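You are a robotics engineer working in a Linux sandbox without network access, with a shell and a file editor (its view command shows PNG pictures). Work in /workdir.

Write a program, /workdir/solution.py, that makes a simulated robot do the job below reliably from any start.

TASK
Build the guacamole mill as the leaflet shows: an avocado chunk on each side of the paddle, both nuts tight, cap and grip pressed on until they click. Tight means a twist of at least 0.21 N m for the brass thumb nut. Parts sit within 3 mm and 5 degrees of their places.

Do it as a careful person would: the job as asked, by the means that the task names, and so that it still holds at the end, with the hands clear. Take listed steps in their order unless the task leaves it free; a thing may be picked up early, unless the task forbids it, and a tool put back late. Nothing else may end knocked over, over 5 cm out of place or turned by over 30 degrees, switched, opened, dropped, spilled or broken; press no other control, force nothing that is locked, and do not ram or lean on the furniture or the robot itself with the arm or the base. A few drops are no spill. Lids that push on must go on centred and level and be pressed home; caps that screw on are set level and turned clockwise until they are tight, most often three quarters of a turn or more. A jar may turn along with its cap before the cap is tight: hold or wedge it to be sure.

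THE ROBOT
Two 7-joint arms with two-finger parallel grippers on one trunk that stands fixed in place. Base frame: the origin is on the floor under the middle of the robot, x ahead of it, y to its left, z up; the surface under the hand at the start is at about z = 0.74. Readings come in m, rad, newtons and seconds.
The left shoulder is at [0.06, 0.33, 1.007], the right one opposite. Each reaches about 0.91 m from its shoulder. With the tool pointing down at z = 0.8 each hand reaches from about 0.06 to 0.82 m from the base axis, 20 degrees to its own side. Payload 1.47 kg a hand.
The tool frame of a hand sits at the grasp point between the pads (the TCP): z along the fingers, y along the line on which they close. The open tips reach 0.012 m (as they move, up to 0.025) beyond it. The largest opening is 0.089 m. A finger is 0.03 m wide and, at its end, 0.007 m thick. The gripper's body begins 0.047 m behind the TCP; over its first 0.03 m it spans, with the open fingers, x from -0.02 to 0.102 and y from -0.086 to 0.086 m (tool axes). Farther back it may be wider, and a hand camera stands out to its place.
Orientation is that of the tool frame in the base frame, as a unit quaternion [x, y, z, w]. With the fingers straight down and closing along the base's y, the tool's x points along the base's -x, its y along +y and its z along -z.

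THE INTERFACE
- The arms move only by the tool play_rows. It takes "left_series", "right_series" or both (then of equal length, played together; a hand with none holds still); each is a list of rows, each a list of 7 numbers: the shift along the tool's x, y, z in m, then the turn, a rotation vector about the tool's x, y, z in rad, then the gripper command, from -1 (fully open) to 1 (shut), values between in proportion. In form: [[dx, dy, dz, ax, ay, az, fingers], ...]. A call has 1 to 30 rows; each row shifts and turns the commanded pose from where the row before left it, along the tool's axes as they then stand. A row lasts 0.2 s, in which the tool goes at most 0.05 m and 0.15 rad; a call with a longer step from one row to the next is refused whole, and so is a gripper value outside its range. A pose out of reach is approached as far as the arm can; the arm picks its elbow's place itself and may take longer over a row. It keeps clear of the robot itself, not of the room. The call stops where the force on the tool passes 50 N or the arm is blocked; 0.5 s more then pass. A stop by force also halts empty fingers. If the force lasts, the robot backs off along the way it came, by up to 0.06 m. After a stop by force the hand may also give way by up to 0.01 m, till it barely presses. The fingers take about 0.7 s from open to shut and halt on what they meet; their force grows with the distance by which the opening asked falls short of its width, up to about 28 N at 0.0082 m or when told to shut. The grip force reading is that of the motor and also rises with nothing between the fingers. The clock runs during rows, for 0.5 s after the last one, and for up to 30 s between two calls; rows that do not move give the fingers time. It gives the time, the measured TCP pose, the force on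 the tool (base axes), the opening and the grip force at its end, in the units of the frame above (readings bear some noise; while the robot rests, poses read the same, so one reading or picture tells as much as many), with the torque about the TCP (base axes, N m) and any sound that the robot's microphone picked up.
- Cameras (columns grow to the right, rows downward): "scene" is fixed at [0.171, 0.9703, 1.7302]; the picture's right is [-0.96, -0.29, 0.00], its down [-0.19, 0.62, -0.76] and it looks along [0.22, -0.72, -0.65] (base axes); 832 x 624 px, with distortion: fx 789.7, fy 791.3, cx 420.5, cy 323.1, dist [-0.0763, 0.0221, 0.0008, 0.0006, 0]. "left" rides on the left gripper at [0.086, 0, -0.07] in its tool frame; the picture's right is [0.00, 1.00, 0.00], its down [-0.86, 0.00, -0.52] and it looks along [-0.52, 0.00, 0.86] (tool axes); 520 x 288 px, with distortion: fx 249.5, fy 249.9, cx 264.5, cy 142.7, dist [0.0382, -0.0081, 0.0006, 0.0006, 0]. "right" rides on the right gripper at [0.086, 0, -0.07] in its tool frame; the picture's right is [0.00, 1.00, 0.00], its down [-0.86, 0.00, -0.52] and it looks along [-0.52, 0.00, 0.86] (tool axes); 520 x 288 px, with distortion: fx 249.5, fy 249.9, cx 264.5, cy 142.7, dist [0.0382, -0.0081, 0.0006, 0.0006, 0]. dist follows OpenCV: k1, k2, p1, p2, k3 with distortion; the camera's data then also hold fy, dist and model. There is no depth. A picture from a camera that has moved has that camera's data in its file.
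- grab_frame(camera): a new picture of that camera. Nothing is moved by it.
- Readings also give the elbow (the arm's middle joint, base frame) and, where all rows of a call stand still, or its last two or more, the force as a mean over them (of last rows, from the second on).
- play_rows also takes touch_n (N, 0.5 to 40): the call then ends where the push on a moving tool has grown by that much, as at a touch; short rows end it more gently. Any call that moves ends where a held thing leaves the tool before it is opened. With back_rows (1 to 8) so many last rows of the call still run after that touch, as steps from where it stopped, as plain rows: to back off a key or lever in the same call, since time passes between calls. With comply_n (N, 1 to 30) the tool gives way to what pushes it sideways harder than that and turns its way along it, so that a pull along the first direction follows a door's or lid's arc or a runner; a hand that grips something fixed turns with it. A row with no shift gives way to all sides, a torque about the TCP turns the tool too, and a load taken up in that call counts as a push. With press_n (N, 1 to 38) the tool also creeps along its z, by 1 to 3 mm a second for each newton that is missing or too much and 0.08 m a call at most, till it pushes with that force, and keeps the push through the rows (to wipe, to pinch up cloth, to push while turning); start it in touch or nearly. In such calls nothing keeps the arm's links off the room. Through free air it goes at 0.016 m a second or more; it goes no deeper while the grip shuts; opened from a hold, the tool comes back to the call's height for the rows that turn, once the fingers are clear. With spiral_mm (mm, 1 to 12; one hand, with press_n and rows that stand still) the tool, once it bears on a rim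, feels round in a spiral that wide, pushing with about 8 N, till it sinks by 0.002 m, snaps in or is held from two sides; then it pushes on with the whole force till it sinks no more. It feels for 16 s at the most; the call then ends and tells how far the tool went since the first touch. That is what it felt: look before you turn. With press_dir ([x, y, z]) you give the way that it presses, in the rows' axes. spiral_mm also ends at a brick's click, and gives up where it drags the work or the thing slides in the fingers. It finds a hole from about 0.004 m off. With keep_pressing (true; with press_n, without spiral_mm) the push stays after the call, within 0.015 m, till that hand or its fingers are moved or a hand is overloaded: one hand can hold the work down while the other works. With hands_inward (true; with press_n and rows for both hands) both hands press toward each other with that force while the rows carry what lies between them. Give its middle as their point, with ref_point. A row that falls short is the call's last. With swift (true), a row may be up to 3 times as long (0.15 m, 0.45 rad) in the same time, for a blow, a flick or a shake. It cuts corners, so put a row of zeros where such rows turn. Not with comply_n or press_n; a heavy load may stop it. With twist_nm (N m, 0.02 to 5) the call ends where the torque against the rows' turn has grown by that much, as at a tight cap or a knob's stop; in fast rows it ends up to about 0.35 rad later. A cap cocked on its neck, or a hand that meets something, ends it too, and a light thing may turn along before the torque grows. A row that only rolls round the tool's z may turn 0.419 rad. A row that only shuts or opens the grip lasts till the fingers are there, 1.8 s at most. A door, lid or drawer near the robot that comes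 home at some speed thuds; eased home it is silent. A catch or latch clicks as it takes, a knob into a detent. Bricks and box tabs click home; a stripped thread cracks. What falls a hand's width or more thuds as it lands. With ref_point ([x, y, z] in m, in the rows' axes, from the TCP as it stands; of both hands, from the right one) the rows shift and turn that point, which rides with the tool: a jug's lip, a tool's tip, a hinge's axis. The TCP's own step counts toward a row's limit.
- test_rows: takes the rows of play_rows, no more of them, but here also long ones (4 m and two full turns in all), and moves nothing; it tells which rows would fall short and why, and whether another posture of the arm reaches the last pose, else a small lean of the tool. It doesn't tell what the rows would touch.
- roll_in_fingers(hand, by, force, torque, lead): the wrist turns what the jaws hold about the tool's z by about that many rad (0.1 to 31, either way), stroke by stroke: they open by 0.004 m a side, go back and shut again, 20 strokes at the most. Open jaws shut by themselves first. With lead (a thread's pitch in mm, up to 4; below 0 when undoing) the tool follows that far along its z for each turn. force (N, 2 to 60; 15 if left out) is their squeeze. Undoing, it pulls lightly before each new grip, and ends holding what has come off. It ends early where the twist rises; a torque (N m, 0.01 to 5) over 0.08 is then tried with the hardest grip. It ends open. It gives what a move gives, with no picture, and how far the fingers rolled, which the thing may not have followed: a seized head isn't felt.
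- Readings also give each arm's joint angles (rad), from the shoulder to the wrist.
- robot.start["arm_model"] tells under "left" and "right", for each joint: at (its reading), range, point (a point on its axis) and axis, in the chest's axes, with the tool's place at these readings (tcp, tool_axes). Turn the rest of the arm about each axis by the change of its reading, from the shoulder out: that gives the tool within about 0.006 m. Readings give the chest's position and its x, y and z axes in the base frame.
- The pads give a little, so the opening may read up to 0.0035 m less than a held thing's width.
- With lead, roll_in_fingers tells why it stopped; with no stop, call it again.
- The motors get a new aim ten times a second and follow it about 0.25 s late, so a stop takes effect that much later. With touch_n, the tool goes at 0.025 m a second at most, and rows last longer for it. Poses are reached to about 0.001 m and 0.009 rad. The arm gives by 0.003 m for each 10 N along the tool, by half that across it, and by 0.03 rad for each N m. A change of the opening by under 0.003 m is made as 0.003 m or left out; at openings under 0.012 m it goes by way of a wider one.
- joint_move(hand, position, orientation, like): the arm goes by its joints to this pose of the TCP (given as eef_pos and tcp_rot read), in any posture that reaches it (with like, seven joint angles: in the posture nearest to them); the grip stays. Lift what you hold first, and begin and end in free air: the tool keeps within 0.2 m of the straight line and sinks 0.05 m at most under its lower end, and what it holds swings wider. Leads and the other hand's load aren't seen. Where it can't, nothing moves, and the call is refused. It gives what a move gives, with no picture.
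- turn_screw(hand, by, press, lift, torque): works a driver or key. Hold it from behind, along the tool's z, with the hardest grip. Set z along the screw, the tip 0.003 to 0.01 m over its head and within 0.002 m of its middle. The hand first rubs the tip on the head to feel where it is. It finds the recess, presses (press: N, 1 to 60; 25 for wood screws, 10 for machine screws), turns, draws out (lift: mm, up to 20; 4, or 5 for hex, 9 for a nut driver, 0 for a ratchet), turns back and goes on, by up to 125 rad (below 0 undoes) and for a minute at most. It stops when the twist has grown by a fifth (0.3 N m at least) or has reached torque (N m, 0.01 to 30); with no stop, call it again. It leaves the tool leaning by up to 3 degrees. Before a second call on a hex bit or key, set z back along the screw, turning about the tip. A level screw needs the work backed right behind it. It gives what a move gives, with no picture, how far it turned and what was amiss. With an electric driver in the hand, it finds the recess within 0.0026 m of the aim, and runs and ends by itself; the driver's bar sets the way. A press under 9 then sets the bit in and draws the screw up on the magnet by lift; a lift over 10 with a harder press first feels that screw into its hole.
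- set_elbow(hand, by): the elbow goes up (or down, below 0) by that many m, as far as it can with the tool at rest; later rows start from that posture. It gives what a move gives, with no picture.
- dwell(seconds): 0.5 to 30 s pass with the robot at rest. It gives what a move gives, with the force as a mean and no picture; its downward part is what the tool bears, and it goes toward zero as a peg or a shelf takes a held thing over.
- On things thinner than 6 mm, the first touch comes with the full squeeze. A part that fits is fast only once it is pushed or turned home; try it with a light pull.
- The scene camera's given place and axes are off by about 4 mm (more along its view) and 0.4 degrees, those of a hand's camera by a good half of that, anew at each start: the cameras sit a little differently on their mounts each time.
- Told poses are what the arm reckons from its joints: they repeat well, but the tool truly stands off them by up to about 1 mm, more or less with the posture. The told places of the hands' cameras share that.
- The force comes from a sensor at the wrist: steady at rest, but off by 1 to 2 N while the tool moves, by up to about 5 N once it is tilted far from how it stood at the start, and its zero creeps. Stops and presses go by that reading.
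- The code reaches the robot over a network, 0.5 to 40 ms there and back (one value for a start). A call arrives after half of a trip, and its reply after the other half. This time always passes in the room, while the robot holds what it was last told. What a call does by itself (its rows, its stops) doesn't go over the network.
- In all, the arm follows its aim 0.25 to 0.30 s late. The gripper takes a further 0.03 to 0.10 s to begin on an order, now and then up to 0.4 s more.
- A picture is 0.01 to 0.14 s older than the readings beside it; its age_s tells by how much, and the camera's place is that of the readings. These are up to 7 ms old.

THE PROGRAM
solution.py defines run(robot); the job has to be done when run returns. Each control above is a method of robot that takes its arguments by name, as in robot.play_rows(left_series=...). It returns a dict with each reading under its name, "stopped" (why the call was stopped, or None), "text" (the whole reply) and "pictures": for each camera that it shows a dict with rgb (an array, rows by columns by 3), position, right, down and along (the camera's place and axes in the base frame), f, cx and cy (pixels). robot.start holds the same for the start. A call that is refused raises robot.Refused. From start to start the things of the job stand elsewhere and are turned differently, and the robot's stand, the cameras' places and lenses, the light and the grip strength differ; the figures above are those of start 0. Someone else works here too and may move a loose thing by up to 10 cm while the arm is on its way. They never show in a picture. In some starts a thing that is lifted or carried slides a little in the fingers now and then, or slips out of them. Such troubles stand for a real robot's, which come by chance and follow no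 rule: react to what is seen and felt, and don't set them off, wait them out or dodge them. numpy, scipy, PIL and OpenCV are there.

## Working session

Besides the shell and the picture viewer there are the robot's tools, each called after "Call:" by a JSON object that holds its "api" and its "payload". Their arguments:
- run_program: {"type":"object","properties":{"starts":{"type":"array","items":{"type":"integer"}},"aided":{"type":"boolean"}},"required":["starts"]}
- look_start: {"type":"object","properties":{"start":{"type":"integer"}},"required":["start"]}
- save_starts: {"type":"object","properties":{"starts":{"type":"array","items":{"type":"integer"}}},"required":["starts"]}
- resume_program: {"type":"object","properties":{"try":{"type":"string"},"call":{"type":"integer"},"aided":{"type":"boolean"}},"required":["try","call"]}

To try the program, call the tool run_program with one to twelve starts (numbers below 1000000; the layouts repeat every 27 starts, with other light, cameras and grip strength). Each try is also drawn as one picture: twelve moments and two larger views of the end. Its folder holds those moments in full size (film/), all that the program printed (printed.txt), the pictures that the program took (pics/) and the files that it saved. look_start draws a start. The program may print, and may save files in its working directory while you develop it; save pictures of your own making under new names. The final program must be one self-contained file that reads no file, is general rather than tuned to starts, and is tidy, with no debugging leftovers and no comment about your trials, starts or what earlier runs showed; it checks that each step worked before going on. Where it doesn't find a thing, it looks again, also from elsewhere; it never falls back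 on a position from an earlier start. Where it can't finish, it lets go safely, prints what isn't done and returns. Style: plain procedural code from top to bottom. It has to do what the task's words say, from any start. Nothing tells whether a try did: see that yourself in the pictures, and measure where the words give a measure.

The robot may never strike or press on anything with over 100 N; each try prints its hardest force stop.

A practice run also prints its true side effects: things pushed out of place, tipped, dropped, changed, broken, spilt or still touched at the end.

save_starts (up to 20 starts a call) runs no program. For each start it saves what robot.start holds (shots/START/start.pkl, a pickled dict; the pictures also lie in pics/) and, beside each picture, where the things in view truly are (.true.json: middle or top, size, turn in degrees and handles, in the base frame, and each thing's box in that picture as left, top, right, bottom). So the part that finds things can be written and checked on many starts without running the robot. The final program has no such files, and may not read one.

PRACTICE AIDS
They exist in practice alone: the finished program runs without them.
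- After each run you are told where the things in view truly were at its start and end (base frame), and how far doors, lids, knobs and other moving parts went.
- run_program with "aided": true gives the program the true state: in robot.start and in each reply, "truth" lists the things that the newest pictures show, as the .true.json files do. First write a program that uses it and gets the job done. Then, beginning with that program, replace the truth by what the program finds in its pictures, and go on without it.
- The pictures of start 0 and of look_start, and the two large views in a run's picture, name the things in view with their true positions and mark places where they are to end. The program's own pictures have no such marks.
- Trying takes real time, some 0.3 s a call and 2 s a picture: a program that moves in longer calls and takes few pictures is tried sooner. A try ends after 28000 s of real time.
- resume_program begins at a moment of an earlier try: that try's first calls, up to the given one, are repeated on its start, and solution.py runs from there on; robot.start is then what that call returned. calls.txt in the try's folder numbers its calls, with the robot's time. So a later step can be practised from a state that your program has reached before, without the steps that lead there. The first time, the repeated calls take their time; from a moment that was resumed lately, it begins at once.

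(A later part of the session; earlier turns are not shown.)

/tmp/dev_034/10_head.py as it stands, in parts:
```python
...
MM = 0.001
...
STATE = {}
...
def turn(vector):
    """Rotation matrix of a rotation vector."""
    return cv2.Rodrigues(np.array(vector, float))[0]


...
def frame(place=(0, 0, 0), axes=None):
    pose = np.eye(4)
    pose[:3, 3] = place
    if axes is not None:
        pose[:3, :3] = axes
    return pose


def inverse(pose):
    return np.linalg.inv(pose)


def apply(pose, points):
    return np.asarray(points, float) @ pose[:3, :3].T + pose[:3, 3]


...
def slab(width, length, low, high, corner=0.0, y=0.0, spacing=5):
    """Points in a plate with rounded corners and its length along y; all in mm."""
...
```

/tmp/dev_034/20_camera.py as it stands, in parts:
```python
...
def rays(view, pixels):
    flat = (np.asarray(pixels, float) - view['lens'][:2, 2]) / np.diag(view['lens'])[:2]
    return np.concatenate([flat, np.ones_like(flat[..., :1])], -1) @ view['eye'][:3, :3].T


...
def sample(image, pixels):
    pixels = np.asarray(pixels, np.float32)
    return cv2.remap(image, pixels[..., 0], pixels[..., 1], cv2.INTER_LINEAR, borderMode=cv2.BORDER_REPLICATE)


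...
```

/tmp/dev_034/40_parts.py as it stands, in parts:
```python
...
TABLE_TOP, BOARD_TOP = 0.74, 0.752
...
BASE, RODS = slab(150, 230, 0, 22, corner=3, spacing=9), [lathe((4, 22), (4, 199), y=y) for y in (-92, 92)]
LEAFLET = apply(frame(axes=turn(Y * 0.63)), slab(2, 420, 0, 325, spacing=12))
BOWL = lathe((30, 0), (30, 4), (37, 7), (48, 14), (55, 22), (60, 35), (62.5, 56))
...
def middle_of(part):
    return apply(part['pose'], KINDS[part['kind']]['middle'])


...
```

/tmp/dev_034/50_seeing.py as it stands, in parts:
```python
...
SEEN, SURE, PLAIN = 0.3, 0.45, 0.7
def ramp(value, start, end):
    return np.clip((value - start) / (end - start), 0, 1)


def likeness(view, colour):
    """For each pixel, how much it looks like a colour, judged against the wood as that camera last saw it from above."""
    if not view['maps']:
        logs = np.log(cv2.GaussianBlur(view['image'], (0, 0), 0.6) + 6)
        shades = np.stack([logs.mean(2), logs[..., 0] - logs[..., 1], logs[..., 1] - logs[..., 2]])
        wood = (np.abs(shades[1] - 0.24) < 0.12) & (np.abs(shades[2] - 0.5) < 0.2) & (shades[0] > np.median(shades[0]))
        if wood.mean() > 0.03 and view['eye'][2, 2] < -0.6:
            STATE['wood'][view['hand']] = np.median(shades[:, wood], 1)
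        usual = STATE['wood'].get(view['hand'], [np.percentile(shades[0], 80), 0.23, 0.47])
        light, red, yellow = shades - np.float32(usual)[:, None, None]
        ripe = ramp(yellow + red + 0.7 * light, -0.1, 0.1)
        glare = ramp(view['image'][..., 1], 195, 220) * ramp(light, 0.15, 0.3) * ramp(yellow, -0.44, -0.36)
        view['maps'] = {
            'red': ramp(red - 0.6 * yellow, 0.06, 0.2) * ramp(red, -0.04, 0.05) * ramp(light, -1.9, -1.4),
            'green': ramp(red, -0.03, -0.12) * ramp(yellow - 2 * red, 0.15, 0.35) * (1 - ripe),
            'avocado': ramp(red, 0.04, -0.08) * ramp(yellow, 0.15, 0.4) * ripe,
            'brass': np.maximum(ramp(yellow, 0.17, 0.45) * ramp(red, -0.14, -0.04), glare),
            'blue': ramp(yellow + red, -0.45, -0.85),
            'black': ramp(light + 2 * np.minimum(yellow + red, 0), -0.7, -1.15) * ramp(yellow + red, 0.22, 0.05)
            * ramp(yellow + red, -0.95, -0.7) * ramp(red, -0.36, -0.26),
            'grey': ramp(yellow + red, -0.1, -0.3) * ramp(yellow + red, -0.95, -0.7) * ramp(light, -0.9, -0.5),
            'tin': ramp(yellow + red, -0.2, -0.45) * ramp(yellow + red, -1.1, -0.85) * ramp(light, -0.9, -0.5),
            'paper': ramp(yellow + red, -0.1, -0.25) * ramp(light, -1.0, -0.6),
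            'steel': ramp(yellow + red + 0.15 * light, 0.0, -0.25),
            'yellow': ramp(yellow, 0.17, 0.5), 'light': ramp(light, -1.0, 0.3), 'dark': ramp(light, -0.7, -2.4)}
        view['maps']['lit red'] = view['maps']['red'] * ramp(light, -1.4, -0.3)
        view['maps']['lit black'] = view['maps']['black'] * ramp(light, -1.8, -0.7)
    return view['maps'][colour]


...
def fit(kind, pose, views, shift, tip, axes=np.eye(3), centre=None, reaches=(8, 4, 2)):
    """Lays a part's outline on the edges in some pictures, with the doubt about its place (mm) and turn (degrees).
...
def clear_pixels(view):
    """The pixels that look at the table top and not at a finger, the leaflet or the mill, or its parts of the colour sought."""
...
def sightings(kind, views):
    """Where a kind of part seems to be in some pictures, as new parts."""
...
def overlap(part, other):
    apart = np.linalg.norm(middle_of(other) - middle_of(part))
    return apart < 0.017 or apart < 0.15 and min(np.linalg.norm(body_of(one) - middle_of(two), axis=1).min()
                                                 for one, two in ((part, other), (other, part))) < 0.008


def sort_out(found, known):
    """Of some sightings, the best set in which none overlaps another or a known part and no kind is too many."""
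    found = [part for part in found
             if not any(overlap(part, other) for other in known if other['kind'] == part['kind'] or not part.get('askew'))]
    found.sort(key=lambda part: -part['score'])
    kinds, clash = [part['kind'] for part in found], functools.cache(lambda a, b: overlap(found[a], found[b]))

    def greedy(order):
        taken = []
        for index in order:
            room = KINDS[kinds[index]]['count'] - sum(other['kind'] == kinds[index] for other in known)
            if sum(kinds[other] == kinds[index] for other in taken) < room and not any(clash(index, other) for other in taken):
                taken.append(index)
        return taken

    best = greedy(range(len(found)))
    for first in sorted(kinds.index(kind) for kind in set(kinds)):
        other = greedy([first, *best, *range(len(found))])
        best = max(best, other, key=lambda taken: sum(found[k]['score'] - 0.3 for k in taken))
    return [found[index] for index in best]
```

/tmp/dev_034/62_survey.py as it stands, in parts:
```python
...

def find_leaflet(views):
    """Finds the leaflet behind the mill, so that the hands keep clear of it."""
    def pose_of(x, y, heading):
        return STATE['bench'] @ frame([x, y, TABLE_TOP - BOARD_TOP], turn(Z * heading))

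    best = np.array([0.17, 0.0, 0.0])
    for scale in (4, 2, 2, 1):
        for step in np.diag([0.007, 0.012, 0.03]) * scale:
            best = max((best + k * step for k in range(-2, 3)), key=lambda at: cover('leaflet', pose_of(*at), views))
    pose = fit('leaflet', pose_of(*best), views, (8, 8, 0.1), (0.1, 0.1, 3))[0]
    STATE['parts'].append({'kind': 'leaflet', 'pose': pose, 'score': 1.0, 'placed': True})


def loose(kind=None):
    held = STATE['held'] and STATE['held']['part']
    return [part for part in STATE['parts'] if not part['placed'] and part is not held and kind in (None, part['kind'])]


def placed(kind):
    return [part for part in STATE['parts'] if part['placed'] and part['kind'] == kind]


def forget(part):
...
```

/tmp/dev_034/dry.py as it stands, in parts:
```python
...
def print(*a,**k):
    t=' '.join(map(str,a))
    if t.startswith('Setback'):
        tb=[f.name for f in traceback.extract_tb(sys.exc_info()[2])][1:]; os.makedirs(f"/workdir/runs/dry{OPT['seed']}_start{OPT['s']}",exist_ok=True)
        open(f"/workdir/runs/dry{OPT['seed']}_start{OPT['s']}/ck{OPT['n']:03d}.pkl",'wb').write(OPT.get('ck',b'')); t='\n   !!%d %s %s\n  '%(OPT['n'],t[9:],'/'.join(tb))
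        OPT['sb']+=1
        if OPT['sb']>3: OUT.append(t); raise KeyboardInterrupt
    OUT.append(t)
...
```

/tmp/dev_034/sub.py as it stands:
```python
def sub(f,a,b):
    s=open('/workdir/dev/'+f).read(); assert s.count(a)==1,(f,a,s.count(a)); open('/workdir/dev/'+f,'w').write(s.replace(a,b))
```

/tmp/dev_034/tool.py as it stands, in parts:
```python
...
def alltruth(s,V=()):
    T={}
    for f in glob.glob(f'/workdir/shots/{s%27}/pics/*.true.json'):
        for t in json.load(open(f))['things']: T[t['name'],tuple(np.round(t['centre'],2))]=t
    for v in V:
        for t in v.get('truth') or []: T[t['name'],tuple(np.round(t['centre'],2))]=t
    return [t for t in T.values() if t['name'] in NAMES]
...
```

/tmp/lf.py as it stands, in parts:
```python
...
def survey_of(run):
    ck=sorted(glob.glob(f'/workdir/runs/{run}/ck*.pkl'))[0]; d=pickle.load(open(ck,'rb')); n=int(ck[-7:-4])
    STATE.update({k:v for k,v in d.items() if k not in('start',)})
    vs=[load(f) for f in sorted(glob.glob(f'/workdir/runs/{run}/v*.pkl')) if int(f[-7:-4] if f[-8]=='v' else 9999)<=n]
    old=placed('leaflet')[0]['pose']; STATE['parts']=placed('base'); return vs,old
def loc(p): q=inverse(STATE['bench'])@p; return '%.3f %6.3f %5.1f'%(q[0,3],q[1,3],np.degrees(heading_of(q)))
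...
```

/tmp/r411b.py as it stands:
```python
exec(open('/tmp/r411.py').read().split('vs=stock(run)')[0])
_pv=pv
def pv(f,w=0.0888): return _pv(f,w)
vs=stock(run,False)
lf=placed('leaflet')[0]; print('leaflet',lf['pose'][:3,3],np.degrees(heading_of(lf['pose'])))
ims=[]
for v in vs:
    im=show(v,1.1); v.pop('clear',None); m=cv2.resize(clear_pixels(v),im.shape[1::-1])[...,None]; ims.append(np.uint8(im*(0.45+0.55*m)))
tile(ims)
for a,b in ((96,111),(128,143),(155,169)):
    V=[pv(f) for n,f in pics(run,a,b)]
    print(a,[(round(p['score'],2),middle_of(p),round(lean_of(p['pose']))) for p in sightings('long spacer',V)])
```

```bash
cd /workdir; grep -l -E "way round long spacer \[[^]]*\] (8[0-9]|9[0-9]) " runs/*/log.txt; grep -h -E "^ *[0-9.]+ long spacer [0-9.]+ \[.*\] 90" runs/*/log.txt | head; cat dev/dry.py
```

```text
runs/027_start108/log.txt
runs/027_start126/log.txt
runs/030_start220/log.txt
runs/030_start229/log.txt
runs/030_start238/log.txt
runs/031_start272/log.txt
runs/031_start274/log.txt
runs/032_start292/log.txt
runs/032_start300/log.txt
runs/033_start324/log.txt
runs/033_start338/log.txt
runs/033_start342/log.txt
runs/033_start346/log.txt
  34.0 long spacer 0.88 [0.3791 0.0312 0.7622] 90
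  29.4 long spacer 0.88 [ 0.4268 -0.0338  0.7619] 90
  32.4 long spacer 0.85 [ 0.2742 -0.0802  0.7621] 90
  29.8 long spacer 0.89 [ 0.3973 -0.5198  0.7489] 90
  36.6 long spacer 0.78 [ 0.6679 -0.4504  0.7497] 90
  33.8 long spacer 0.70 [ 0.8023 -0.4184  0.7497] 90
  33.8 long spacer 0.66 [ 0.8025 -0.4508  0.7498] 90
  28.9 long spacer 0.54 [ 0.7973 -0.3414  0.7498] 90
  33.8 long spacer 0.72 [ 0.6684 -0.4497  0.7497] 90
  32.6 long spacer 0.83 [ 0.3962 -0.5184  0.7494] 90
# kinematic dry run of the whole job with perfect sight:  dry.py layout[:seed[:shove]] ...
exec(open('/workdir/dev/tool.py').read())
import time,copy,traceback
COSTS=[(g,g['cost']) for G in (GRIPS,ROUGH_GRIPS) for L in G.values() for g in L]
OUT=[]; RNG=np.random.default_rng(0); OPT={}
def real_scene(run):
    run,*at_ck=run.split('@')
    L=open(f'/workdir/runs/{run}/log.txt').read(); import re
    m=re.search(r'surveyed checkpoint (\d+)',L) or re.search(r'checkpoint (\d+)',L)
    d=pickle.load(open(f'/workdir/runs/{run}/ck{int((at_ck or m.groups())[0]):03d}.pkl','rb'))
    STATE['bench'],STATE['battens'],STATE['parts']=d['bench'],d['battens'],d['parts']
    for p in loose():
        if p['score']<=SURE: OUT.append('(weak %s)'%p['kind'])
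        p['score']=1; p.pop('askew',None)
        if OPT['seed']: p['pose']=shifted(p['pose'],[*RNG.normal(0,0.0006,2),0])
    if len(at_ck)>1:
        p=loose(at_ck[1])[0]; tree=cKDTree(obstacles(p)[:,:2])
        while 1:
            c=apply(STATE['bench'],[RNG.uniform(-.22,.2),RNG.uniform(-.48,.2),0])
            if tree.query(c[:2])[0]>0.02 and abs(off_board(c))>0.016 and np.abs(apply(inverse(STATE['bench']),c)[:2]/[.09,.13]).max()>1: break
        p['pose']=resting(p['kind'],c,RNG.uniform(0,7),int(at_ck[2]),float(ground(c))); OUT.append('[at %s]'%apply(inverse(STATE['bench']),c).round(2)[:2])
    for k in PLACES:
        while sum(p['kind']==k for p in STATE['parts'])<KINDS[k]['count']:
            OUT.append('(no %s)'%k); q={'kind':k,'pose':resting(k,apply(STATE['bench'],[-0.15,-0.25,0]),0,0,BOARD_TOP),'placed':False,'score':1}; STATE['parts'].append(q); shove(q,0.05,0.3)
def scene(s):
    if OPT.get('run'): return real_scene(OPT['run'])
    P=[]; T=alltruth(s)
    STATE['bench']=[true_pose(t)[1] for t in T if t['name']=='mill base'][0]; STATE['bench'][2,3]=BOARD_TOP
    if STATE['bench'][0,0]<0: STATE['bench']=STATE['bench']@frame(axes=turn(Z*np.pi))
    for t in T:
        k,p=true_pose(t)
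        if k=='leaflet' or any(q['kind']==k and np.linalg.norm(middle_of(q)[:2]-t['centre'][:2])<0.008 for q in P): continue
        if k=='base': p=STATE['bench'].copy()
        elif 80<t['tilt']<100: p=resting(k,np.array(t['centre']),np.radians(t['yaw']+180*RNG.integers(2)),90,float(ground(np.array(t['centre']))))
        elif t['tilt']>1:
            C=[resting(k,np.array(t['centre']),h,t['tilt'],TABLE_TOP) for h in np.arange(24)*np.pi/12]
            p=min(C,key=lambda c:-off_board(apply(c,KINDS[k]['middle']+Z*0.05)))
        else: p[2,3]=min([0.752,0.761,0.74],key=lambda z:abs(z-p[2,3]))
        if k!='base' and OPT['seed']: p=shifted(p,[*RNG.normal(0,0.0005,2),0])
        P.append({'kind':k,'pose':p,'placed':k=='base','score':1})
    STATE['parts']=P
    for p in P:
        length, spots = BATTENS.get(p['kind'], (0, ()))
        STATE['battens'] += [apply(shifted(p['pose'], Z * (BOARD_TOP - p['pose'][2, 3])), slab(length, 12, 0, 9, y=y, spacing=3)) for y in spots]
    P.append({'kind':'leaflet','pose':STATE['bench']@frame([0.17,0.02,-0.012]),'placed':True,'score':1})
    for k in PLACES:
        while sum(p['kind']==k for p in P)<KINDS[k]['count']:
            OUT.append('(no %s)'%k); q={'kind':k,'pose':resting(k,apply(STATE['bench'],[-0.15,-0.25,0]),0,0,BOARD_TOP),'placed':False,'score':1}; P.append(q); shove(q,0.05,0.3)
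def shove(part,lo=0.05,hi=0.1):
    group=[p for p in STATE['parts'] if p['placed'] and p['kind']!='leaflet'] if part['placed'] else [part]
    tree=cKDTree(np.vstack([apply(STATE['bench'],FIXTURES),*STATE['battens']*(part['kind'] not in BATTENS),*[body_of(p) for p in STATE['parts'] if not any(p is g for g in group)]]))
    for _ in range(200):
        a=RNG.uniform(0,7); c=middle_of(part); new=nudged(part['pose'],c,np.eye(3),[*(RNG.uniform(lo,hi)*np.array([np.cos(a),np.sin(a)])),0,0,0,RNG.uniform(-.4,.4)])
        ch=new@inverse(part['pose']); pts=np.vstack([apply(ch,body_of(g)) for g in group])
        if tree.query(pts)[0].min()>0.008 and off_board(apply(new,KINDS[part['kind']]['middle']))<-0.03:
            for g in group: g['pose']=ch@g['pose']
            if part['kind'] in BATTENS and not part['placed']: part['pose'][2,3]=BOARD_TOP+0.009
            OUT.append('[shove %s %s]'%(part['kind'],(1000*(new-inverse(ch)@new)[:2,3]).astype(int))); return
class Dry(Fake):
    def __init__(s,n):
        Fake.__init__(s,n); s.q={h:np.array(s.start[h+'_joint angles']) for h in HANDS}; s.w={h:0.089 for h in HANDS}
        s.pose={h:frame(s.start[h+'_eef_pos'],Rotation.from_quat(s.start[h+'_tcp_rot']).as_matrix()) for h in HANDS}
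    def to(s,h,pose,near):
        q,_=postures(h,[pose],np.array(near)); miss=np.linalg.norm(arm_frames(h,q)[0][0,:3,3]-pose[:3,3])
        if miss>0.003: OUT.append('(miss %.3f)'%miss)
        s.q[h],s.pose[h]=q[0],pose
        return {'stopped':None,h+'_eef_pos':pose[:3,3],h+'_tcp_rot':Rotation.from_matrix(pose[:3,:3]).as_quat(),h+'_joint angles':q[0],h+'_width':s.w[h],h+'_gripper_force':20}
    def play_rows(s,left_series=None,right_series=None,**o):
        h='left' if left_series else 'right'; pose=s.pose[h]
        for r in left_series or right_series: pose=pose@frame(r[:3],turn(r[3:6]))
        s.w[h]=max((1-r[6])/2*0.089,STATE['plan']['grip']['width'] if STATE['plan'] and STATE['plan']['hand']==h else 0)
        return s.to(h,pose,s.q[h])
    def joint_move(s,hand,position,orientation,like): return s.to(hand,frame(position,Rotation.from_quat(orientation).as_matrix()),like)
def calibrate(*a): return CAMERA_MOUNT
def look(hand): return {'hand':hand,'tool':tool_pose(hand)}
def notice(*a,**k): pass
def sharpest_rest(kind,spot,views): return min(loose(kind),key=lambda p:np.linalg.norm(middle_of(p)-spot))['pose']
def right_way_round(part,views): return part['pose']
def fit(kind,pose,*a,**k): return pose,1.0
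def settle(kind,pose,*a,**k): return pose,1-min(abs(p['pose'][2,3]-pose[2,3]) for p in loose(kind))
def check_hold(**k): return 1.0
def measure(part,view): part['seen by']=view['hand']; return 1.0
def lower_into(seat): go(STATE['held']['hand'],tool_for(seat['pose'])); OUT[-1]+='@%d'%(seat['short']*1000) if seat['short'] else ''
def slide_down(seat,*a): go(STATE['held']['hand'],tool_for(seat['pose']))
def fasten(seat): STATE['held']['part']['fast']=STATE['held']['part']['kind'] in ('nut','cap')
def clicked(): return True
def seen_at(kind,spot,views): return min(loose(kind),key=lambda p:np.linalg.norm(middle_of(p)-spot))
def rather_askew(kind,spot,views,part): return part
def take_stock():
    scene(OPT['s'])
    swing_to('left', PARKED['left'], postures('left', [PARKED['left']])[0][0]); g=overhead([0.5,-0.08,1.22],np.pi/2); swing_to('right',g,postures('right',[g])[0][0]); survey()
_take=take
def take(part,plan,views=()):
    OUT.append('%s%s:%s%.1f'%('' if 'place' in plan['seats'][0] else '>',part['kind'][:3],plan['hand'][0],plan['cost'])); _take(part,plan,views)
def checkpoint(kind):
    OPT['n']+=1
    d={k:v for k,v in STATE.items() if k!='robot'}; d['readings']={k:v for k,v in STATE['readings'].items() if k not in ('pictures','truth','text')}; d['start']={}
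    if OPT['n'] in OPT['shoves']:
        L=[p for p in loose(kind) if p['kind']!='paddle' and not is_tipped(p['pose']) and off_board(middle_of(p))<0]; shove(L[0] if L and RNG.random()<0.6 else placed('base')[0])
    OPT['ck']=pickle.dumps(d)
def print(*a,**k):
    t=' '.join(map(str,a))
    if t.startswith('Setback'):
        tb=[f.name for f in traceback.extract_tb(sys.exc_info()[2])][1:]; os.makedirs(f"/workdir/runs/dry{OPT['seed']}_start{OPT['s']}",exist_ok=True)
        open(f"/workdir/runs/dry{OPT['seed']}_start{OPT['s']}/ck{OPT['n']:03d}.pkl",'wb').write(OPT.get('ck',b'')); t='\n   !!%d %s %s\n  '%(OPT['n'],t[9:],'/'.join(tb))
        OPT['sb']+=1
        if OPT['sb']>3: OUT.append(t); raise KeyboardInterrupt
    OUT.append(t)
def dry(s,seed=0,shoves=0):
    global RNG
    OPT['run']=None
    if not str(s).isdigit(): OPT['run']=s; s=int(s.split('start')[1].split('@')[0])%27
    s,seed,shoves=int(s),int(seed),int(shoves)
    RNG=np.random.default_rng(s+100*seed); OUT.clear(); STATE.clear(); STATE['wood']={}; OPT.update(s=s,seed=seed,n=0,sb=0,shoves=set(RNG.integers(1,30,shoves)))
    for g,c in COSTS: g['cost']=c
    t0=time.time()
    try: run(Dry(s))
    except KeyboardInterrupt: OUT.append('GIVEN UP')
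    except Exception: OUT.append(traceback.format_exc())
    sys.stdout.write('%d:%d %.0fs %s\n'%(s,seed,time.time()-t0,' '.join(OUT))); sys.stdout.flush()
if __name__=='__main__':
    for a in sys.argv[1:]: dry(*a.split(':'))
```

```bash
cd /workdir; python3 - <<'E'
exec(open('/workdir/dev/sub.py').read())
sub('50_seeing.py',"'paper': ramp(yellow + red, -0.1, -0.25)","'paper': ramp(yellow + red, -0.2, -0.32)")
s=open('/workdir/dev/62_survey.py').read()
old=s[s.index('def find_leaflet'):s.index('def loose')]
new='''def find_leaflet(views):
    """Finds the leaflet behind the mill, so that the hands keep clear of it: where its sheet covers most paper and least wood."""
    pixels = np.stack(np.meshgrid(np.arange(3, 520, 5), np.arange(3, 288, 5)), -1)
    gains = np.ravel([sample(clear_pixels(view) * (likeness(view, 'paper') - 0.2), pixels) for view in views])
    ways = np.vstack([rays(view, pixels).reshape(-1, 3) for view in views])
    eyes = np.repeat([view['eye'][:3, 3] for view in views], pixels[..., 0].size, 0)
    ends, found = np.arange(-0.42, 0.42, 0.005), []
    for x in np.arange(0.1, 0.29, 0.006):
        for heading in np.arange(-0.44, 0.45, 0.02):
            pose = STATE['bench'] @ frame([x, 0, TABLE_TOP - BOARD_TOP], turn(Z * heading))
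            sheet = pose @ LEAFLET_LEAN
            eye, way = apply(inverse(sheet), eyes), ways @ sheet[:3, :3]
            hits = eye - way * eye[:, :1] / np.maximum(way[:, :1], 1e-6)
            on = (eye[:, 0] < 0) & (hits[:, 2] > 0) & (hits[:, 2] < LEAFLET_HEIGHT)
            strips = np.histogram(hits[on, 1], ends, weights=gains[on])[0]
            sums = np.convolve(strips, np.ones(round(LEAFLET_WIDTH / 0.005)), 'valid')
            found.append((sums.max(), pose @ frame(Y * (ends[sums.argmax()] + LEAFLET_WIDTH / 2))))
    pose = fit('leaflet', max(found, key=lambda pair: pair[0])[1], views, (8, 8, 0.1), (0.1, 0.1, 3))[0]
    STATE['parts'].append({'kind': 'leaflet', 'pose': pose, 'score': 1.0, 'placed': True})


'''
sub('62_survey.py',old,new)
sub('40_parts.py',"LEAFLET = apply(frame(axes=turn(Y * 0.63)), slab(2, 420, 0, 325, spacing=12))",
"LEAFLET_WIDTH, LEAFLET_HEIGHT, LEAFLET_LEAN = 0.42, 0.325, frame(axes=turn(Y * 0.63))\nLEAFLET = apply(LEAFLET_LEAN, slab(2, LEAFLET_WIDTH / MM, 0, LEAFLET_HEIGHT / MM, spacing=12))")
E
grep -n "def alltruth" -A12 dev/tool.py; grep -n "'paper'" dev/[1-7]*.py
cat > /tmp/cs.py <<'E'
__name__='x'
exec(open('/tmp/lf.py').read())
for run in sys.argv[1:]:
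    vs,old=survey_of(run); find_leaflet(vs); s=int(run.split('start')[1])%27
    for v in vs: v.pop('clear',None)
    T=[t for t in alltruth(s) if t['name'] in('black crank','long spacer')]
    F=sightings('crank',vs)+sightings('long spacer',vs); groups=[]
    for p in sorted(F,key=lambda p:-p['score']):
        for g in groups:
            if overlap(p,g[0]): g.append(p); break
        else: groups.append([p])
    o=[]
    for g in groups:
        t=min(T,key=lambda t:np.linalg.norm(np.array(t['centre'])[:2]-middle_of(g[0])[:2])); d=np.linalg.norm(np.array(t['centre'])[:2]-middle_of(g[0])[:2])
        name=('CRANK' if 'crank' in t['name'] else 'LYING' if t['tilt']>45 else 'up') if d<0.02 else 'none'
        c=max([p['score'] for p in g if p['kind']=='crank'],default=0); l=max([p['score'] for p in g if p['kind']!='crank'],default=0)
        o.append('%s c%.2f s%.2f'%(name,c,l))
    print('%2d'%s,run,loc(placed('leaflet')[0]['pose']),' | '.join(sorted(o)),flush=True)
E
R=$(ls runs | grep -E '^03[0-3]_'); (OMP_NUM_THREADS=1 python3 /tmp/cs.py $(echo "$R" | head -24) > /tmp/a.txt &  OMP_NUM_THREADS=1 python3 /tmp/cs.py $(echo "$R" | tail -24) > /tmp/b.txt; wait); sort -n /tmp/a.txt /tmp/b.txt
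```

```text
66:def alltruth(s,V=()):
67-    T={}
68-    for f in glob.glob(f'/workdir/shots/{s%27}/pics/*.true.json'):
69-        for t in json.load(open(f))['things']: T[t['name'],tuple(np.round(t['centre'],2))]=t
70-    for v in V:
71-        for t in v.get('truth') or []: T[t['name'],tuple(np.round(t['centre'],2))]=t
72-    return [t for t in T.values() if t['name'] in NAMES]
73-def compare(parts,T):
74-    o=''; used=set()
75-    for p in parts:
76-        b=KINDS[p['kind']]['body']; c=apply(p['pose'],(b.min(0)+b.max(0))/2)
77-        C=[t for t in T if NAMES[t['name']]==p['kind']]
78-        if not C: o+=' ?%s(%.2f,%s,L%d)'%(p['kind'],p['score'],np.round(c,3),lean_of(p['pose'])); continue
dev/40_parts.py:67:    'leaflet': describe('paper', [LEAFLET], turns=1),
dev/50_seeing.py:35:            'paper': ramp(yellow + red, -0.2, -0.32) * ramp(light, -1.0, -0.6),
dev/62_survey.py:39:    gains = np.ravel([sample(clear_pixels(view) * (likeness(view, 'paper') - 0.2), pixels) for view in views])
 0 033_start324 0.169  0.079  -0.3 CRANK c0.81 s0.88 | LYING c0.61 s0.77 | none c0.00 s0.49 | up c0.00 s0.57
 1 030_start217 0.182 -0.013 -13.0 CRANK c0.83 s0.50 | up c0.00 s0.84 | up c0.00 s0.85
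 1 031_start271 0.181 -0.013 -13.3 CRANK c0.83 s0.85 | up c0.00 s0.79 | up c0.00 s0.88
 1 033_start325 0.182 -0.012 -12.9 CRANK c0.76 s0.79 | up c0.00 s0.78 | up c0.00 s0.83
 2 031_start272 0.190 -0.006   1.9 CRANK c0.77 s0.75 | LYING c0.49 s0.68 | up c0.00 s0.64
 3 032_start300 0.158  0.098  -0.4 CRANK c0.80 s0.87 | LYING c0.00 s0.83 | up c0.00 s0.70
 4 030_start220 0.187 -0.025  -4.6 CRANK c0.78 s0.74 | LYING c0.65 s0.73 | none c0.00 s0.41 | up c0.00 s0.82
 4 031_start274 0.184 -0.027  -4.8 CRANK c0.82 s0.78 | LYING c0.00 s0.75 | up c0.00 s0.82
 5 032_start302 0.169  0.071 -13.0 CRANK c0.76 s0.75 | up c0.00 s0.72 | up c0.00 s0.76
 5 033_start329 0.170  0.073 -12.1 CRANK c0.80 s0.78 | none c0.00 s0.42 | up c0.00 s0.72 | up c0.00 s0.77
 6 030_start222 0.183  0.018   4.5 CRANK c0.76 s0.54 | up c0.00 s0.76 | up c0.00 s0.84
 6 031_start276 0.184  0.018   4.5 CRANK c0.83 s0.73 | up c0.00 s0.75 | up c0.00 s0.82
 7 030_start223 0.181  0.034  -8.3 CRANK c0.79 s0.54 | up c0.00 s0.71 | up c0.00 s0.82
 7 031_start277 0.181  0.032  -8.8 CRANK c0.84 s0.78 | none c0.00 s0.44 | up c0.00 s0.70 | up c0.00 s0.78
 7 033_start331 0.183  0.036  -8.3 CRANK c0.83 s0.74 | up c0.00 s0.72 | up c0.00 s0.78
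 8 031_start278 0.195 -0.006  -9.2 CRANK c0.85 s0.78 | up c0.00 s0.64 | up c0.00 s0.85
 8 032_start305 0.195 -0.005  -6.9 CRANK c0.76 s0.72 | up c0.00 s0.56 | up c0.00 s0.70
 9 030_start225 0.175  0.069   8.4 CRANK c0.77 s0.42 | up c0.00 s0.73 | up c0.00 s0.80
 9 031_start279 0.178  0.067   8.4 CRANK c0.79 s0.78 | up c0.00 s0.77 | up c0.00 s0.80
10 030_start226 0.152  0.120   1.7 CRANK c0.78 s0.62 | up c0.00 s0.85 | up c0.00 s0.86
10 031_start280 0.151  0.125   1.9 CRANK c0.81 s0.88 | up c0.00 s0.79 | up c0.00 s0.84
11 033_start335 0.171  0.068  -6.6 CRANK c0.80 s0.86 | up c0.00 s0.77 | up c0.00 s0.81
12 033_start336 0.142  0.040   4.0 CRANK c0.79 s0.66 | up c0.00 s0.74 | up c0.00 s0.87
13 030_start229 0.182  0.038   8.3 CRANK c0.76 s0.47 | none c0.00 s0.42 | up c0.00 s0.64 | up c0.00 s0.67
13 031_start283 0.187  0.038   8.4 CRANK c0.78 s0.77 | none c0.00 s0.40 | up c0.00 s0.80 | up c0.00 s0.84
14 033_start338 0.204 -0.011  14.9 CRANK c0.76 s0.74 | LYING c0.65 s0.82 | none c0.00 s0.43 | up c0.00 s0.79
15 031_start285 0.179  0.131 -10.4 CRANK c0.83 s0.80 | up c0.00 s0.81 | up c0.00 s0.86
15 032_start312 0.175  0.129 -10.2 CRANK c0.74 s0.71 | up c0.00 s0.74 | up c0.00 s0.82
16 030_start232 0.190  0.002   2.7 CRANK c0.76 s0.72 | up c0.00 s0.63 | up c0.00 s0.80
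16 031_start286 0.186 -0.001   2.5 CRANK c0.82 s0.85 | up c0.00 s0.69 | up c0.00 s0.84
16 033_start340 0.187  0.001   2.6 CRANK c0.81 s0.86 | up c0.00 s0.65 | up c0.00 s0.70
17 031_start287 0.170 -0.025  -8.8 CRANK c0.84 s0.86 | up c0.00 s0.75 | up c0.00 s0.85
17 032_start314 0.170 -0.023  -8.9 CRANK c0.83 s0.87 | up c0.00 s0.70 | up c0.00 s0.72
18 033_start342 0.171  0.101  -0.4 CRANK c0.83 s0.87 | LYING c0.00 s0.67 | LYING c0.00 s0.69
19 030_start235 0.162  0.033   1.0 CRANK c0.73 s0.46 | up c0.00 s0.79 | up c0.00 s0.86
19 032_start289 0.161  0.034   0.8 CRANK c0.80 s0.86 | up c0.00 s0.81 | up c0.00 s0.86
20 032_start290 0.164  0.136  -7.0 CRANK c0.80 s0.78 | up c0.00 s0.64 | up c0.00 s0.71
20 033_start344 0.162  0.136  -7.0 CRANK c0.84 s0.87 | up c0.00 s0.80 | up c0.00 s0.85
21 030_start237 0.165  0.018   2.3 CRANK c0.76 s0.00 | up c0.00 s0.81 | up c0.00 s0.82
21 032_start291 0.165  0.018   2.3 CRANK c0.84 s0.86 | up c0.00 s0.83 | up c0.00 s0.85
22 030_start238 0.170 -0.012   8.6 CRANK c0.75 s0.70 | LYING c0.63 s0.78 | none c0.00 s0.43 | up c0.00 s0.74
22 032_start292 0.167 -0.010   8.5 CRANK c0.76 s0.72 | LYING c0.63 s0.77 | none c0.00 s0.41 | up c0.00 s0.77
22 033_start346 0.169 -0.008   8.5 CRANK c0.80 s0.81 | LYING c0.64 s0.81 | none c0.00 s0.44 | up c0.00 s0.80
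23 032_start293 0.204  0.005 -10.1 CRANK c0.83 s0.80 | none c0.00 s0.41 | up c0.00 s0.73 | up c0.00 s0.83
24 030_start240 0.178 -0.008   5.7 CRANK c0.76 s0.67 | up c0.00 s0.66 | up c0.00 s0.70
24 032_start294 0.177 -0.010   5.8 CRANK c0.73 s0.72 | up c0.00 s0.74 | up c0.00 s0.78
25 032_start295 0.176 -0.004  12.9 CRANK c0.81 s0.83 | none c0.00 s0.40 | up c0.00 s0.79 | up c0.00 s0.80
26 033_start350 0.147  0.068  -1.2 CRANK c0.83 s0.85 | none c0.00 s0.46 | up c0.00 s0.43 | up c0.00 s0.84
```

```bash
cd /workdir; python3 - <<'E'
exec(open('/workdir/dev/sub.py').read())
sub('50_seeing.py','''    """Of some sightings, the best set in which none overlaps another or a known part and no kind is too many."""
''','''    """Of some sightings, the best set in which none overlaps another or a known part and no kind is too many.

    The crank also passes for a long spacer that lies down, so a plain sighting of it keeps its name."""
''')
sub('50_seeing.py','''    found.sort(key=lambda part: -part['score'])
    kinds, clash''','''    found.sort(key=lambda part: -part['score'])
    cranks = [part for part in found if part['kind'] == 'crank' and part['score'] > PLAIN][:1]
    found = [part for part in found if part['kind'] != 'long spacer' or not any(overlap(part, crank) for crank in cranks)]
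    kinds, clash''')
E
OMP_NUM_THREADS=1 python3 /tmp/r411b.py; cat dev/60_routes.py
```

```text
    long spacer 0.84 [ 0.2728 -0.0798  0.7617] 90 
    long spacer 0.84 [ 0.2728 -0.0798  0.7617] 90 
    crank 0.78 [ 0.2746 -0.0803  0.767 ] 0 TAKEN
    long spacer 0.75 [ 0.5112 -0.4989  0.7894] 0 TAKEN
    crank 0.75 [ 0.2746 -0.0804  0.7669] 0 
    crank 0.74 [ 0.2727 -0.0799  0.758 ] 0 
    crank 0.72 [ 0.2727 -0.0803  0.758 ] 0 
    long spacer 0.67 [ 0.5773 -0.2203  0.7773] 0 TAKEN
   --
leaflet [ 0.64   -0.1339  0.7401] 3.966970660781389
96 [(np.float64(0.64), array([ 0.5774, -0.2224,  0.7774]), 0), (np.float64(0.88), array([ 0.274 , -0.0795,  0.7619]), 90), (np.float64(0.88), array([ 0.274 , -0.0795,  0.7619]), 90)]
128 [(np.float64(0.75), array([ 0.5782, -0.2225,  0.7775]), 0), (np.float64(0.64), array([ 0.2733, -0.0812,  0.7619]), 90), (np.float64(0.64), array([ 0.2733, -0.0812,  0.7619]), 90), (np.float64(0.47), array([0.5688, 0.4954, 0.7498]), 90), (np.float64(0.47), array([0.5688, 0.4954, 0.7498]), 90)]
155 [(np.float64(0.45), array([ 0.2771, -0.0472,  0.7895]), 0), (np.float64(0.45), array([ 0.2749, -0.1137,  0.7895]), 0), (np.float64(0.42), array([ 0.5785, -0.2219,  0.7774]), 0), (np.float64(0.71), array([ 0.2739, -0.0854,  0.7619]), 90), (np.float64(0.7), array([ 0.274 , -0.084 ,  0.7618]), 90)]


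# ---------------------------------------------------------------- finding room for the hand

PARKED = {'right': frame([0.26, -0.35, 1.14], pointing_down(0)), 'left': frame([0.26, 0.56, 1.14], pointing_down(0.8))}
# The pegs and the paddle's socket on the board, a fence before the things at the table's far left, and its near edge.
FIXTURES = np.vstack([*[lathe((4, 0), (4, 13), x=x, y=y) for x in (-5, 55) for y in (-330, -390)],
                      lathe((11, 0), (11, 16), x=-85, y=-345), slab(500, 1, 0, 100, y=545, spacing=12),
                      slab(1, 1100, -13, -12)[::2] + X * TABLE_EDGE])
# How to look at a spot, in order of choice: the camera's dip in degrees, and how much farther off it stays.
STEEP = ((90, 0), (90, 0.04), (78, 0), (90, 0.08), (78, 0.06), (90, 0.13), (64, 0), (64, 0.08))
SLANTING = ((55, 0), (62, 0), (55, 0.04), (62, 0.05), (55, 0.09), (62, 0.1))
AHEAD = np.radians([0, -15, 15, -30, 30, -50, 50, -90, 90])
# The room round the mill into which someone may push it while a hand is on its way.
MILL_YARD = slab(300, 380, 0, 220, corner=75, spacing=20)
COLUMNS = [lathe((70, 700), (70, 1000), x=x / MM, y=y / MM)[::3] for x, y in SHOULDERS.values()]


def hand_boxes(opening):
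    """The hand as boxes (low corner, high corner) in the tool's axes; the first four are its pads."""
    half, tip = opening / 2 / MM, tip_reach(opening) / MM
    finger = np.array([[[-15, half, tip - 11], [15, half + 7.5, tip]], [[-16, half, tip - 45], [16, half + 13.5, tip - 11]],
                       [[-13, half, tip - 55], [13, half + 24, tip - 45]], [[-13, half, tip - 66], [13, half + 38, tip - 55]],
                       [[-8, half + 10, -85], [8, 52 + 0.76 * half, tip - 63]]])
    fingers = np.stack([finger, np.sort(finger * [1, -1, 1], axis=1)], 1).reshape(-1, 2, 3)
    return MM * np.concatenate([fingers, [
        [[-24, -53, -70], [24, 53, -47]], [[-31, -53, -110], [31, 53, -70]], [[-40, -55, -230], [40, 55, -110]],
        [[-58, -18, -120], [-30, 18, -77]], [[73, -14, -100], [111, 14, -63]],
        [[55, -7, -112], [80, 7, -85]], [[30, -7, -130], [55, 7, -100]]]])


def box_corners(boxes):
    return np.stack([boxes[:, pick, [0, 1, 2]] for pick in np.ndindex(2, 2, 2)], 1).reshape(-1, 3)


def gap_to(points, pose, boxes):
    """The least distance from some points to boxes that ride on a pose, up to 5 cm."""
    local = apply(inverse(pose), points).astype(np.float32)
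    local = local[((local > boxes[:, 0].min(0) - 0.05) & (local < boxes[:, 1].max(0) + 0.05)).all(1)]
    gaps = [np.maximum(np.maximum(low - local, local - high), 0) for low, high in boxes.astype(np.float32)]
    return np.sqrt(min((gap * gap).sum(1).min(initial=0.0025) for gap in gaps))


def to_wall(points):
    return apply(inverse(STATE['bench']), points)[..., 1] - WALL


def headroom(poses, boxes):
    """For each pose, the least distance of boxes that ride on it from the bench, and from the wall less a margin."""
    points = box_corners(boxes) @ poses[:, :3, :3].transpose(0, 2, 1) + poses[:, None, :3, 3]
    off_table = apply(inverse(STATE['bench']), points)[..., 0] < TABLE_EDGE - 3 * MM
    return np.minimum(points[..., 2] - ground(points) + 0.015 * off_table, to_wall(points) - 0.008).min(1)


def bulk_of(part):
    """The points of a part that the hand keeps clear of; a spacer on its side may be rolled away a little."""
    points = body_of(part)
    if 'spacer' in part['kind'] and lean_of(part['pose']) > 80:
        aside = unit(np.cross(part['pose'][:3, 2], Z))
        points -= 0.3 * np.outer((points - middle_of(part)) @ aside, aside)
    return points


def obstacles(*but):
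    """Points on all that stands on the bench, but for some parts."""
    rim = slab(*(BOARD_HIGH - BOARD_LOW) / MM, 0, 0)[::2] + [*(BOARD_LOW + BOARD_HIGH) / 2, 0]
    rim = rim[np.isclose(rim[:, :2], BOARD_LOW).any(1) | np.isclose(rim[:, :2], BOARD_HIGH).any(1)]
    points = np.vstack([apply(STATE['bench'], np.vstack([FIXTURES, rim])), *STATE['battens'], *COLUMNS,
                        *[bulk_of(part) for part in STATE['parts'] if not any(part is other for other in but)]])
    return points[np.unique(np.round(points / 0.003) @ [1e6, 1e3, 1], return_index=True)[1]]


def other_hand(hand):
    return HANDS[hand == 'right']


def arm_balls(hand, angles):
    """For rows of joint angles: the middles of the balls that stand for elbow, forearm and wrist."""
    joints = arm_frames(hand, angles)[1]
    return np.stack([joints[:, 3], (joints[:, 3] + joints[:, 4]) / 2, joints[:, 4], joints[:, 6]], 1)


@functools.cache
def parked_arm(hand):
    """Points in a parked arm, and in the room under its hand, from where the other arm could not rise."""
    balls = arm_balls(hand, postures(hand, [PARKED[hand]])[0])[0]
    return cKDTree([*balls, *PARKED[hand][:3, 3] + np.outer([0.06, -0.06, -0.18], Z)])


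def arm_gaps(hand, angles, points):
    """For rows of joint angles: the least distance of forearm and wrist from some points, the wall and the other arm."""
    balls, radii = arm_balls(hand, angles), np.array([0.1, 0.095, 0.095, 0.06])
    gaps = [cKDTree(points).query(balls, distance_upper_bound=0.16)[0], to_wall(balls),
            parked_arm(other_hand(hand)).query(balls)[0] - 0.115]
    return (np.min(gaps, 0) - radii).min(1)


def judge(hand, poses, openings, points, rise, least=None):
    """What each tool pose costs, coming down on it from above: infinite if it is out of reach or has no room.

    Poses like one to which the arm did not find its way cost more."""
    least = least or STATE['least gap']
    poses, costs, shapes = np.array(poses), np.full(len(poses), np.inf), [hand_boxes(opening) for opening in openings]
    roomy = np.min([headroom(poses, boxes) for boxes in shapes], 0) > least
    if not roomy.any():
        return costs
    angles, good = postures(hand, poses)
    above, good_above = postures(hand, [shifted(pose, Z * rise) for pose in poses], angles)
    good &= good_above & (np.abs(above - angles).max(1) < 0.5 + 3 * rise) & (arm_gaps(hand, angles, points) > 0.005)
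    for index in np.flatnonzero(good & roomy):
        gap, height = min(0.05, to_wall(apply(poses[index], box_corners(shapes[0]))).min() / 2 - 0.007), 0.0
        while gap > least and height < rise + 0.004:
            here = gap_to(points, shifted(poses[index], Z * height), shapes[0])
            gap, height = min(gap, here + height / 20 * (here > least)), height + max(here, 0.004)
        if gap > least:
            wrist, stretch = np.abs(angles[index, 4:]), max(1.05 - above[index, 3], 0)
            costs[index] = (4 * np.exp(-gap / 0.005) + 0.3 * wrist[0] + 0.1 * wrist[2] ** 2 + 2 * (wrist[2] > 2.85)
                            + 3 * stretch + 3 * (stretch > 0.33))
    for goal in STATE['missed'][hand]:
        alike = np.einsum('nij,ij->n', poses[:, :3, :3], goal[:3, :3]) > 2.4
        costs += 7 * (alike & (np.linalg.norm(poses[:, :2, 3] - goal[:2, 3], axis=1) < 0.12))
    return costs


def route_is_clear(hand, stations, points, margin):
    """Whether the hand and its load stay clear while the joints go evenly from each posture to the next."""
    path = np.vstack([np.linspace(a, b, int(np.abs(b - a).max() / (0.012 + 2 * margin)) + 2)
                      for a, b in zip(stations, stations[1:])])
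    poses = arm_frames(hand, path)[0]
    shapes = [(np.eye(4), hand_boxes(float(reading(hand, 'width'))))]
    if STATE['held']:
        body = KINDS[STATE['held']['part']['kind']]['body']
        strips = np.array_split(body[body[:, 1].argsort()], 8)
        shapes.append((STATE['held']['pose'], np.array([[strip.min(0), strip.max(0)] for strip in strips])))
    return (all(headroom(poses @ place, boxes).min() > margin for place, boxes in shapes)
            and all(gap_to(points, pose @ place, boxes) > margin
                    for pose in poses[np.argsort(poses[:, 2, 3])] for place, boxes in shapes)
            and arm_gaps(hand, path, points).min() > -0.01)


def stations_over(hand, pose, angles, points, margin):
    """The clear poses at and straight over a pose that the arm reaches from its posture there, each with its posture."""
    poses = [shifted(pose, Z * rise) for rise in np.arange(11) * 0.025]
    above, good = postures(hand, poses, angles)
    above[0], good[0] = angles, True
    return [station for station, within in zip(zip(poses, above), np.cumprod(good))
            if within and route_is_clear(hand, [station[1]] * 2, points, margin)]


def passes_between(hand, start, goal):
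    """Poses with postures by way of which a route may go: over either end and drawn in or leaning out, and high up."""
    poses = []
    for pose in (goal, start):
        inward = unit([*(SHOULDERS[hand] - pose[:2, 3]), 0])
        poses += [frame(pose[:3, 3] + inward * back + Z * up, turn(np.cross(Z, inward) * lean) @ pose[:3, :3])
                  for back, up, lean in ((0.06, 0.06, 0), (0.12, 0.1, 0), (0, 0.07, 0.3), (0, 0.11, 0.5))]
        poses += [frame([x, y * np.sign(SHOULDERS[hand][1]), 1.14], pose[:3, :3]) for x, y in ((0.5, 0.15), (0.4, 0.3))]
    return [(pose, angles) for pose, angles, good in zip(poses, *postures(hand, poses)) if good]


def find_route(hand, goal, points, margin, detour):
    """A clear route from straight over the tool to straight over a pose, as poses with postures, or None."""
    def is_clear(one, other):
        return route_is_clear(hand, [one[1], other[1]], points, margin)

    ends = stations_over(hand, goal, postures(hand, [goal])[0][0], points, margin)
    starts = ends and stations_over(hand, STATE['aim'][hand], reading(hand, 'joint angles'), points, margin)
    rungs = {tuple(sum(pose[2, 3] < height for pose, _ in ladder[:-1]) for ladder in (starts, ends))
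             for height in np.arange(0.75, 1.3, 0.025)} if starts else ()
    for up, down in sorted(rungs):
        if is_clear(starts[up], ends[down]):
            return [starts[up], ends[down]]
    passes, tails = passes_between(hand, STATE['aim'][hand], goal) if starts and detour else [], [[end] for end in ends[::-3]]
    while passes and tails:
        links = [next((tail for tail in tails if is_clear(way, tail[0])), None) for way in passes]
        tails = [[way, *tail] for way, tail in zip(passes, links) if tail]
        passes = [way for way, tail in zip(passes, links) if not tail]
        route = next(([start, *tail] for tail in tails for start in starts[::-3] if is_clear(start, tail[0])), None)
        if route:
            return route
    return None


def swing_in_legs(hand, goal, angles):
    """Swings the arm to a posture in short legs, over which it strays less from the even way."""
    now = reading(hand, 'joint angles')
    length = np.linalg.norm(np.diff(arm_frames(hand, np.linspace(now, angles, 9))[0][:, :3, 3], axis=0), axis=1).sum()
    steps = np.linspace(now, angles, int(length / 0.14) + 2)[1:]
    for pose, step in zip([*arm_frames(hand, steps)[0][:-1], goal], steps):
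        swing_to(hand, pose, step)


def travel(hand, goal):
    """Takes the tool to a pose: straight up, across by the joints, straight down; near the mill, from high up and slowly."""
    other = other_hand(hand)
    if np.linalg.norm(STATE['aim'][other][:3, 3] - PARKED[other][:3, 3]) > 0.01 and goal is not PARKED[hand]:
        travel(other, PARKED[other])
    points, yard = obstacles(*[STATE['held']['part']] if STATE['held'] else []), apply(placed('base')[0]['pose'], MILL_YARD)
    roomy = find_route(hand, goal, np.vstack([points, yard]), 0.04, False)
    route = roomy or find_route(hand, goal, np.vstack([points, yard]), 0.014, False)
    for margin, detour in ((0.02, False), (0.01, False), (0.015, True), (0.005, True), (0.0005, True)):
        route = route or find_route(hand, goal, points, margin, detour)
    if not route:
        STATE['missed'][hand].append(goal)
        raise Setback(f'no clear route for the {hand} hand')
    near_mill = not route_is_clear(hand, postures(hand, [goal] * 2)[0], yard, 0.014)
    log('route', bool(roomy), len(route))
    if route[0][0][2, 3] > STATE['aim'][hand][2, 3]:
        go(hand, route[0][0], stride=0.03)
    for pose, angles in route[1:]:
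        (swing_to if roomy else swing_in_legs)(hand, pose, angles)
    if route[-1][0][2, 3] > goal[2, 3]:
        go(hand, goal, **{'stride': 0.005, 'touch_n': 8} if near_mill else {'stride': 0.03})


def hands_for(spot):
    """The hands that may work at a spot, the handier one first."""
    return ('left', 'right') if spot[1] > STATE['bench'][1, 3] + 0.12 else ('right', 'left')[:1 + (spot[1] > -0.2)]


def view_of(spot, distance, headings=None, hand=None, vantages=STEEP):
    """Takes a picture of a spot from the handiest place, with the camera toward one of some headings, the first if it can."""
    points, choices = obstacles(), np.arange(12) * np.pi / 6 if headings is None else headings
    for hand in [hand] if hand else hands_for(spot):
        for dip, further in vantages:
            axes = [pointing_down(angle, np.radians(dip - 90) + CAMERA_DIP) for angle in choices]
            poses = [frame(spot - tool @ apply(CAMERA_MOUNT, Z * (distance + further)), tool) for tool in axes]
            costs = judge(hand, poses, [float(reading(hand, 'width'))], points, 0.02, least=0.022)
            costs += 0 if headings is None else 2 * np.abs(wrap(headings - headings[0], np.pi))
            if np.isfinite(costs.min()):
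                travel(hand, poses[costs.argmin()])
                return look(hand)
    raise Setback('there is no place to look from')
```

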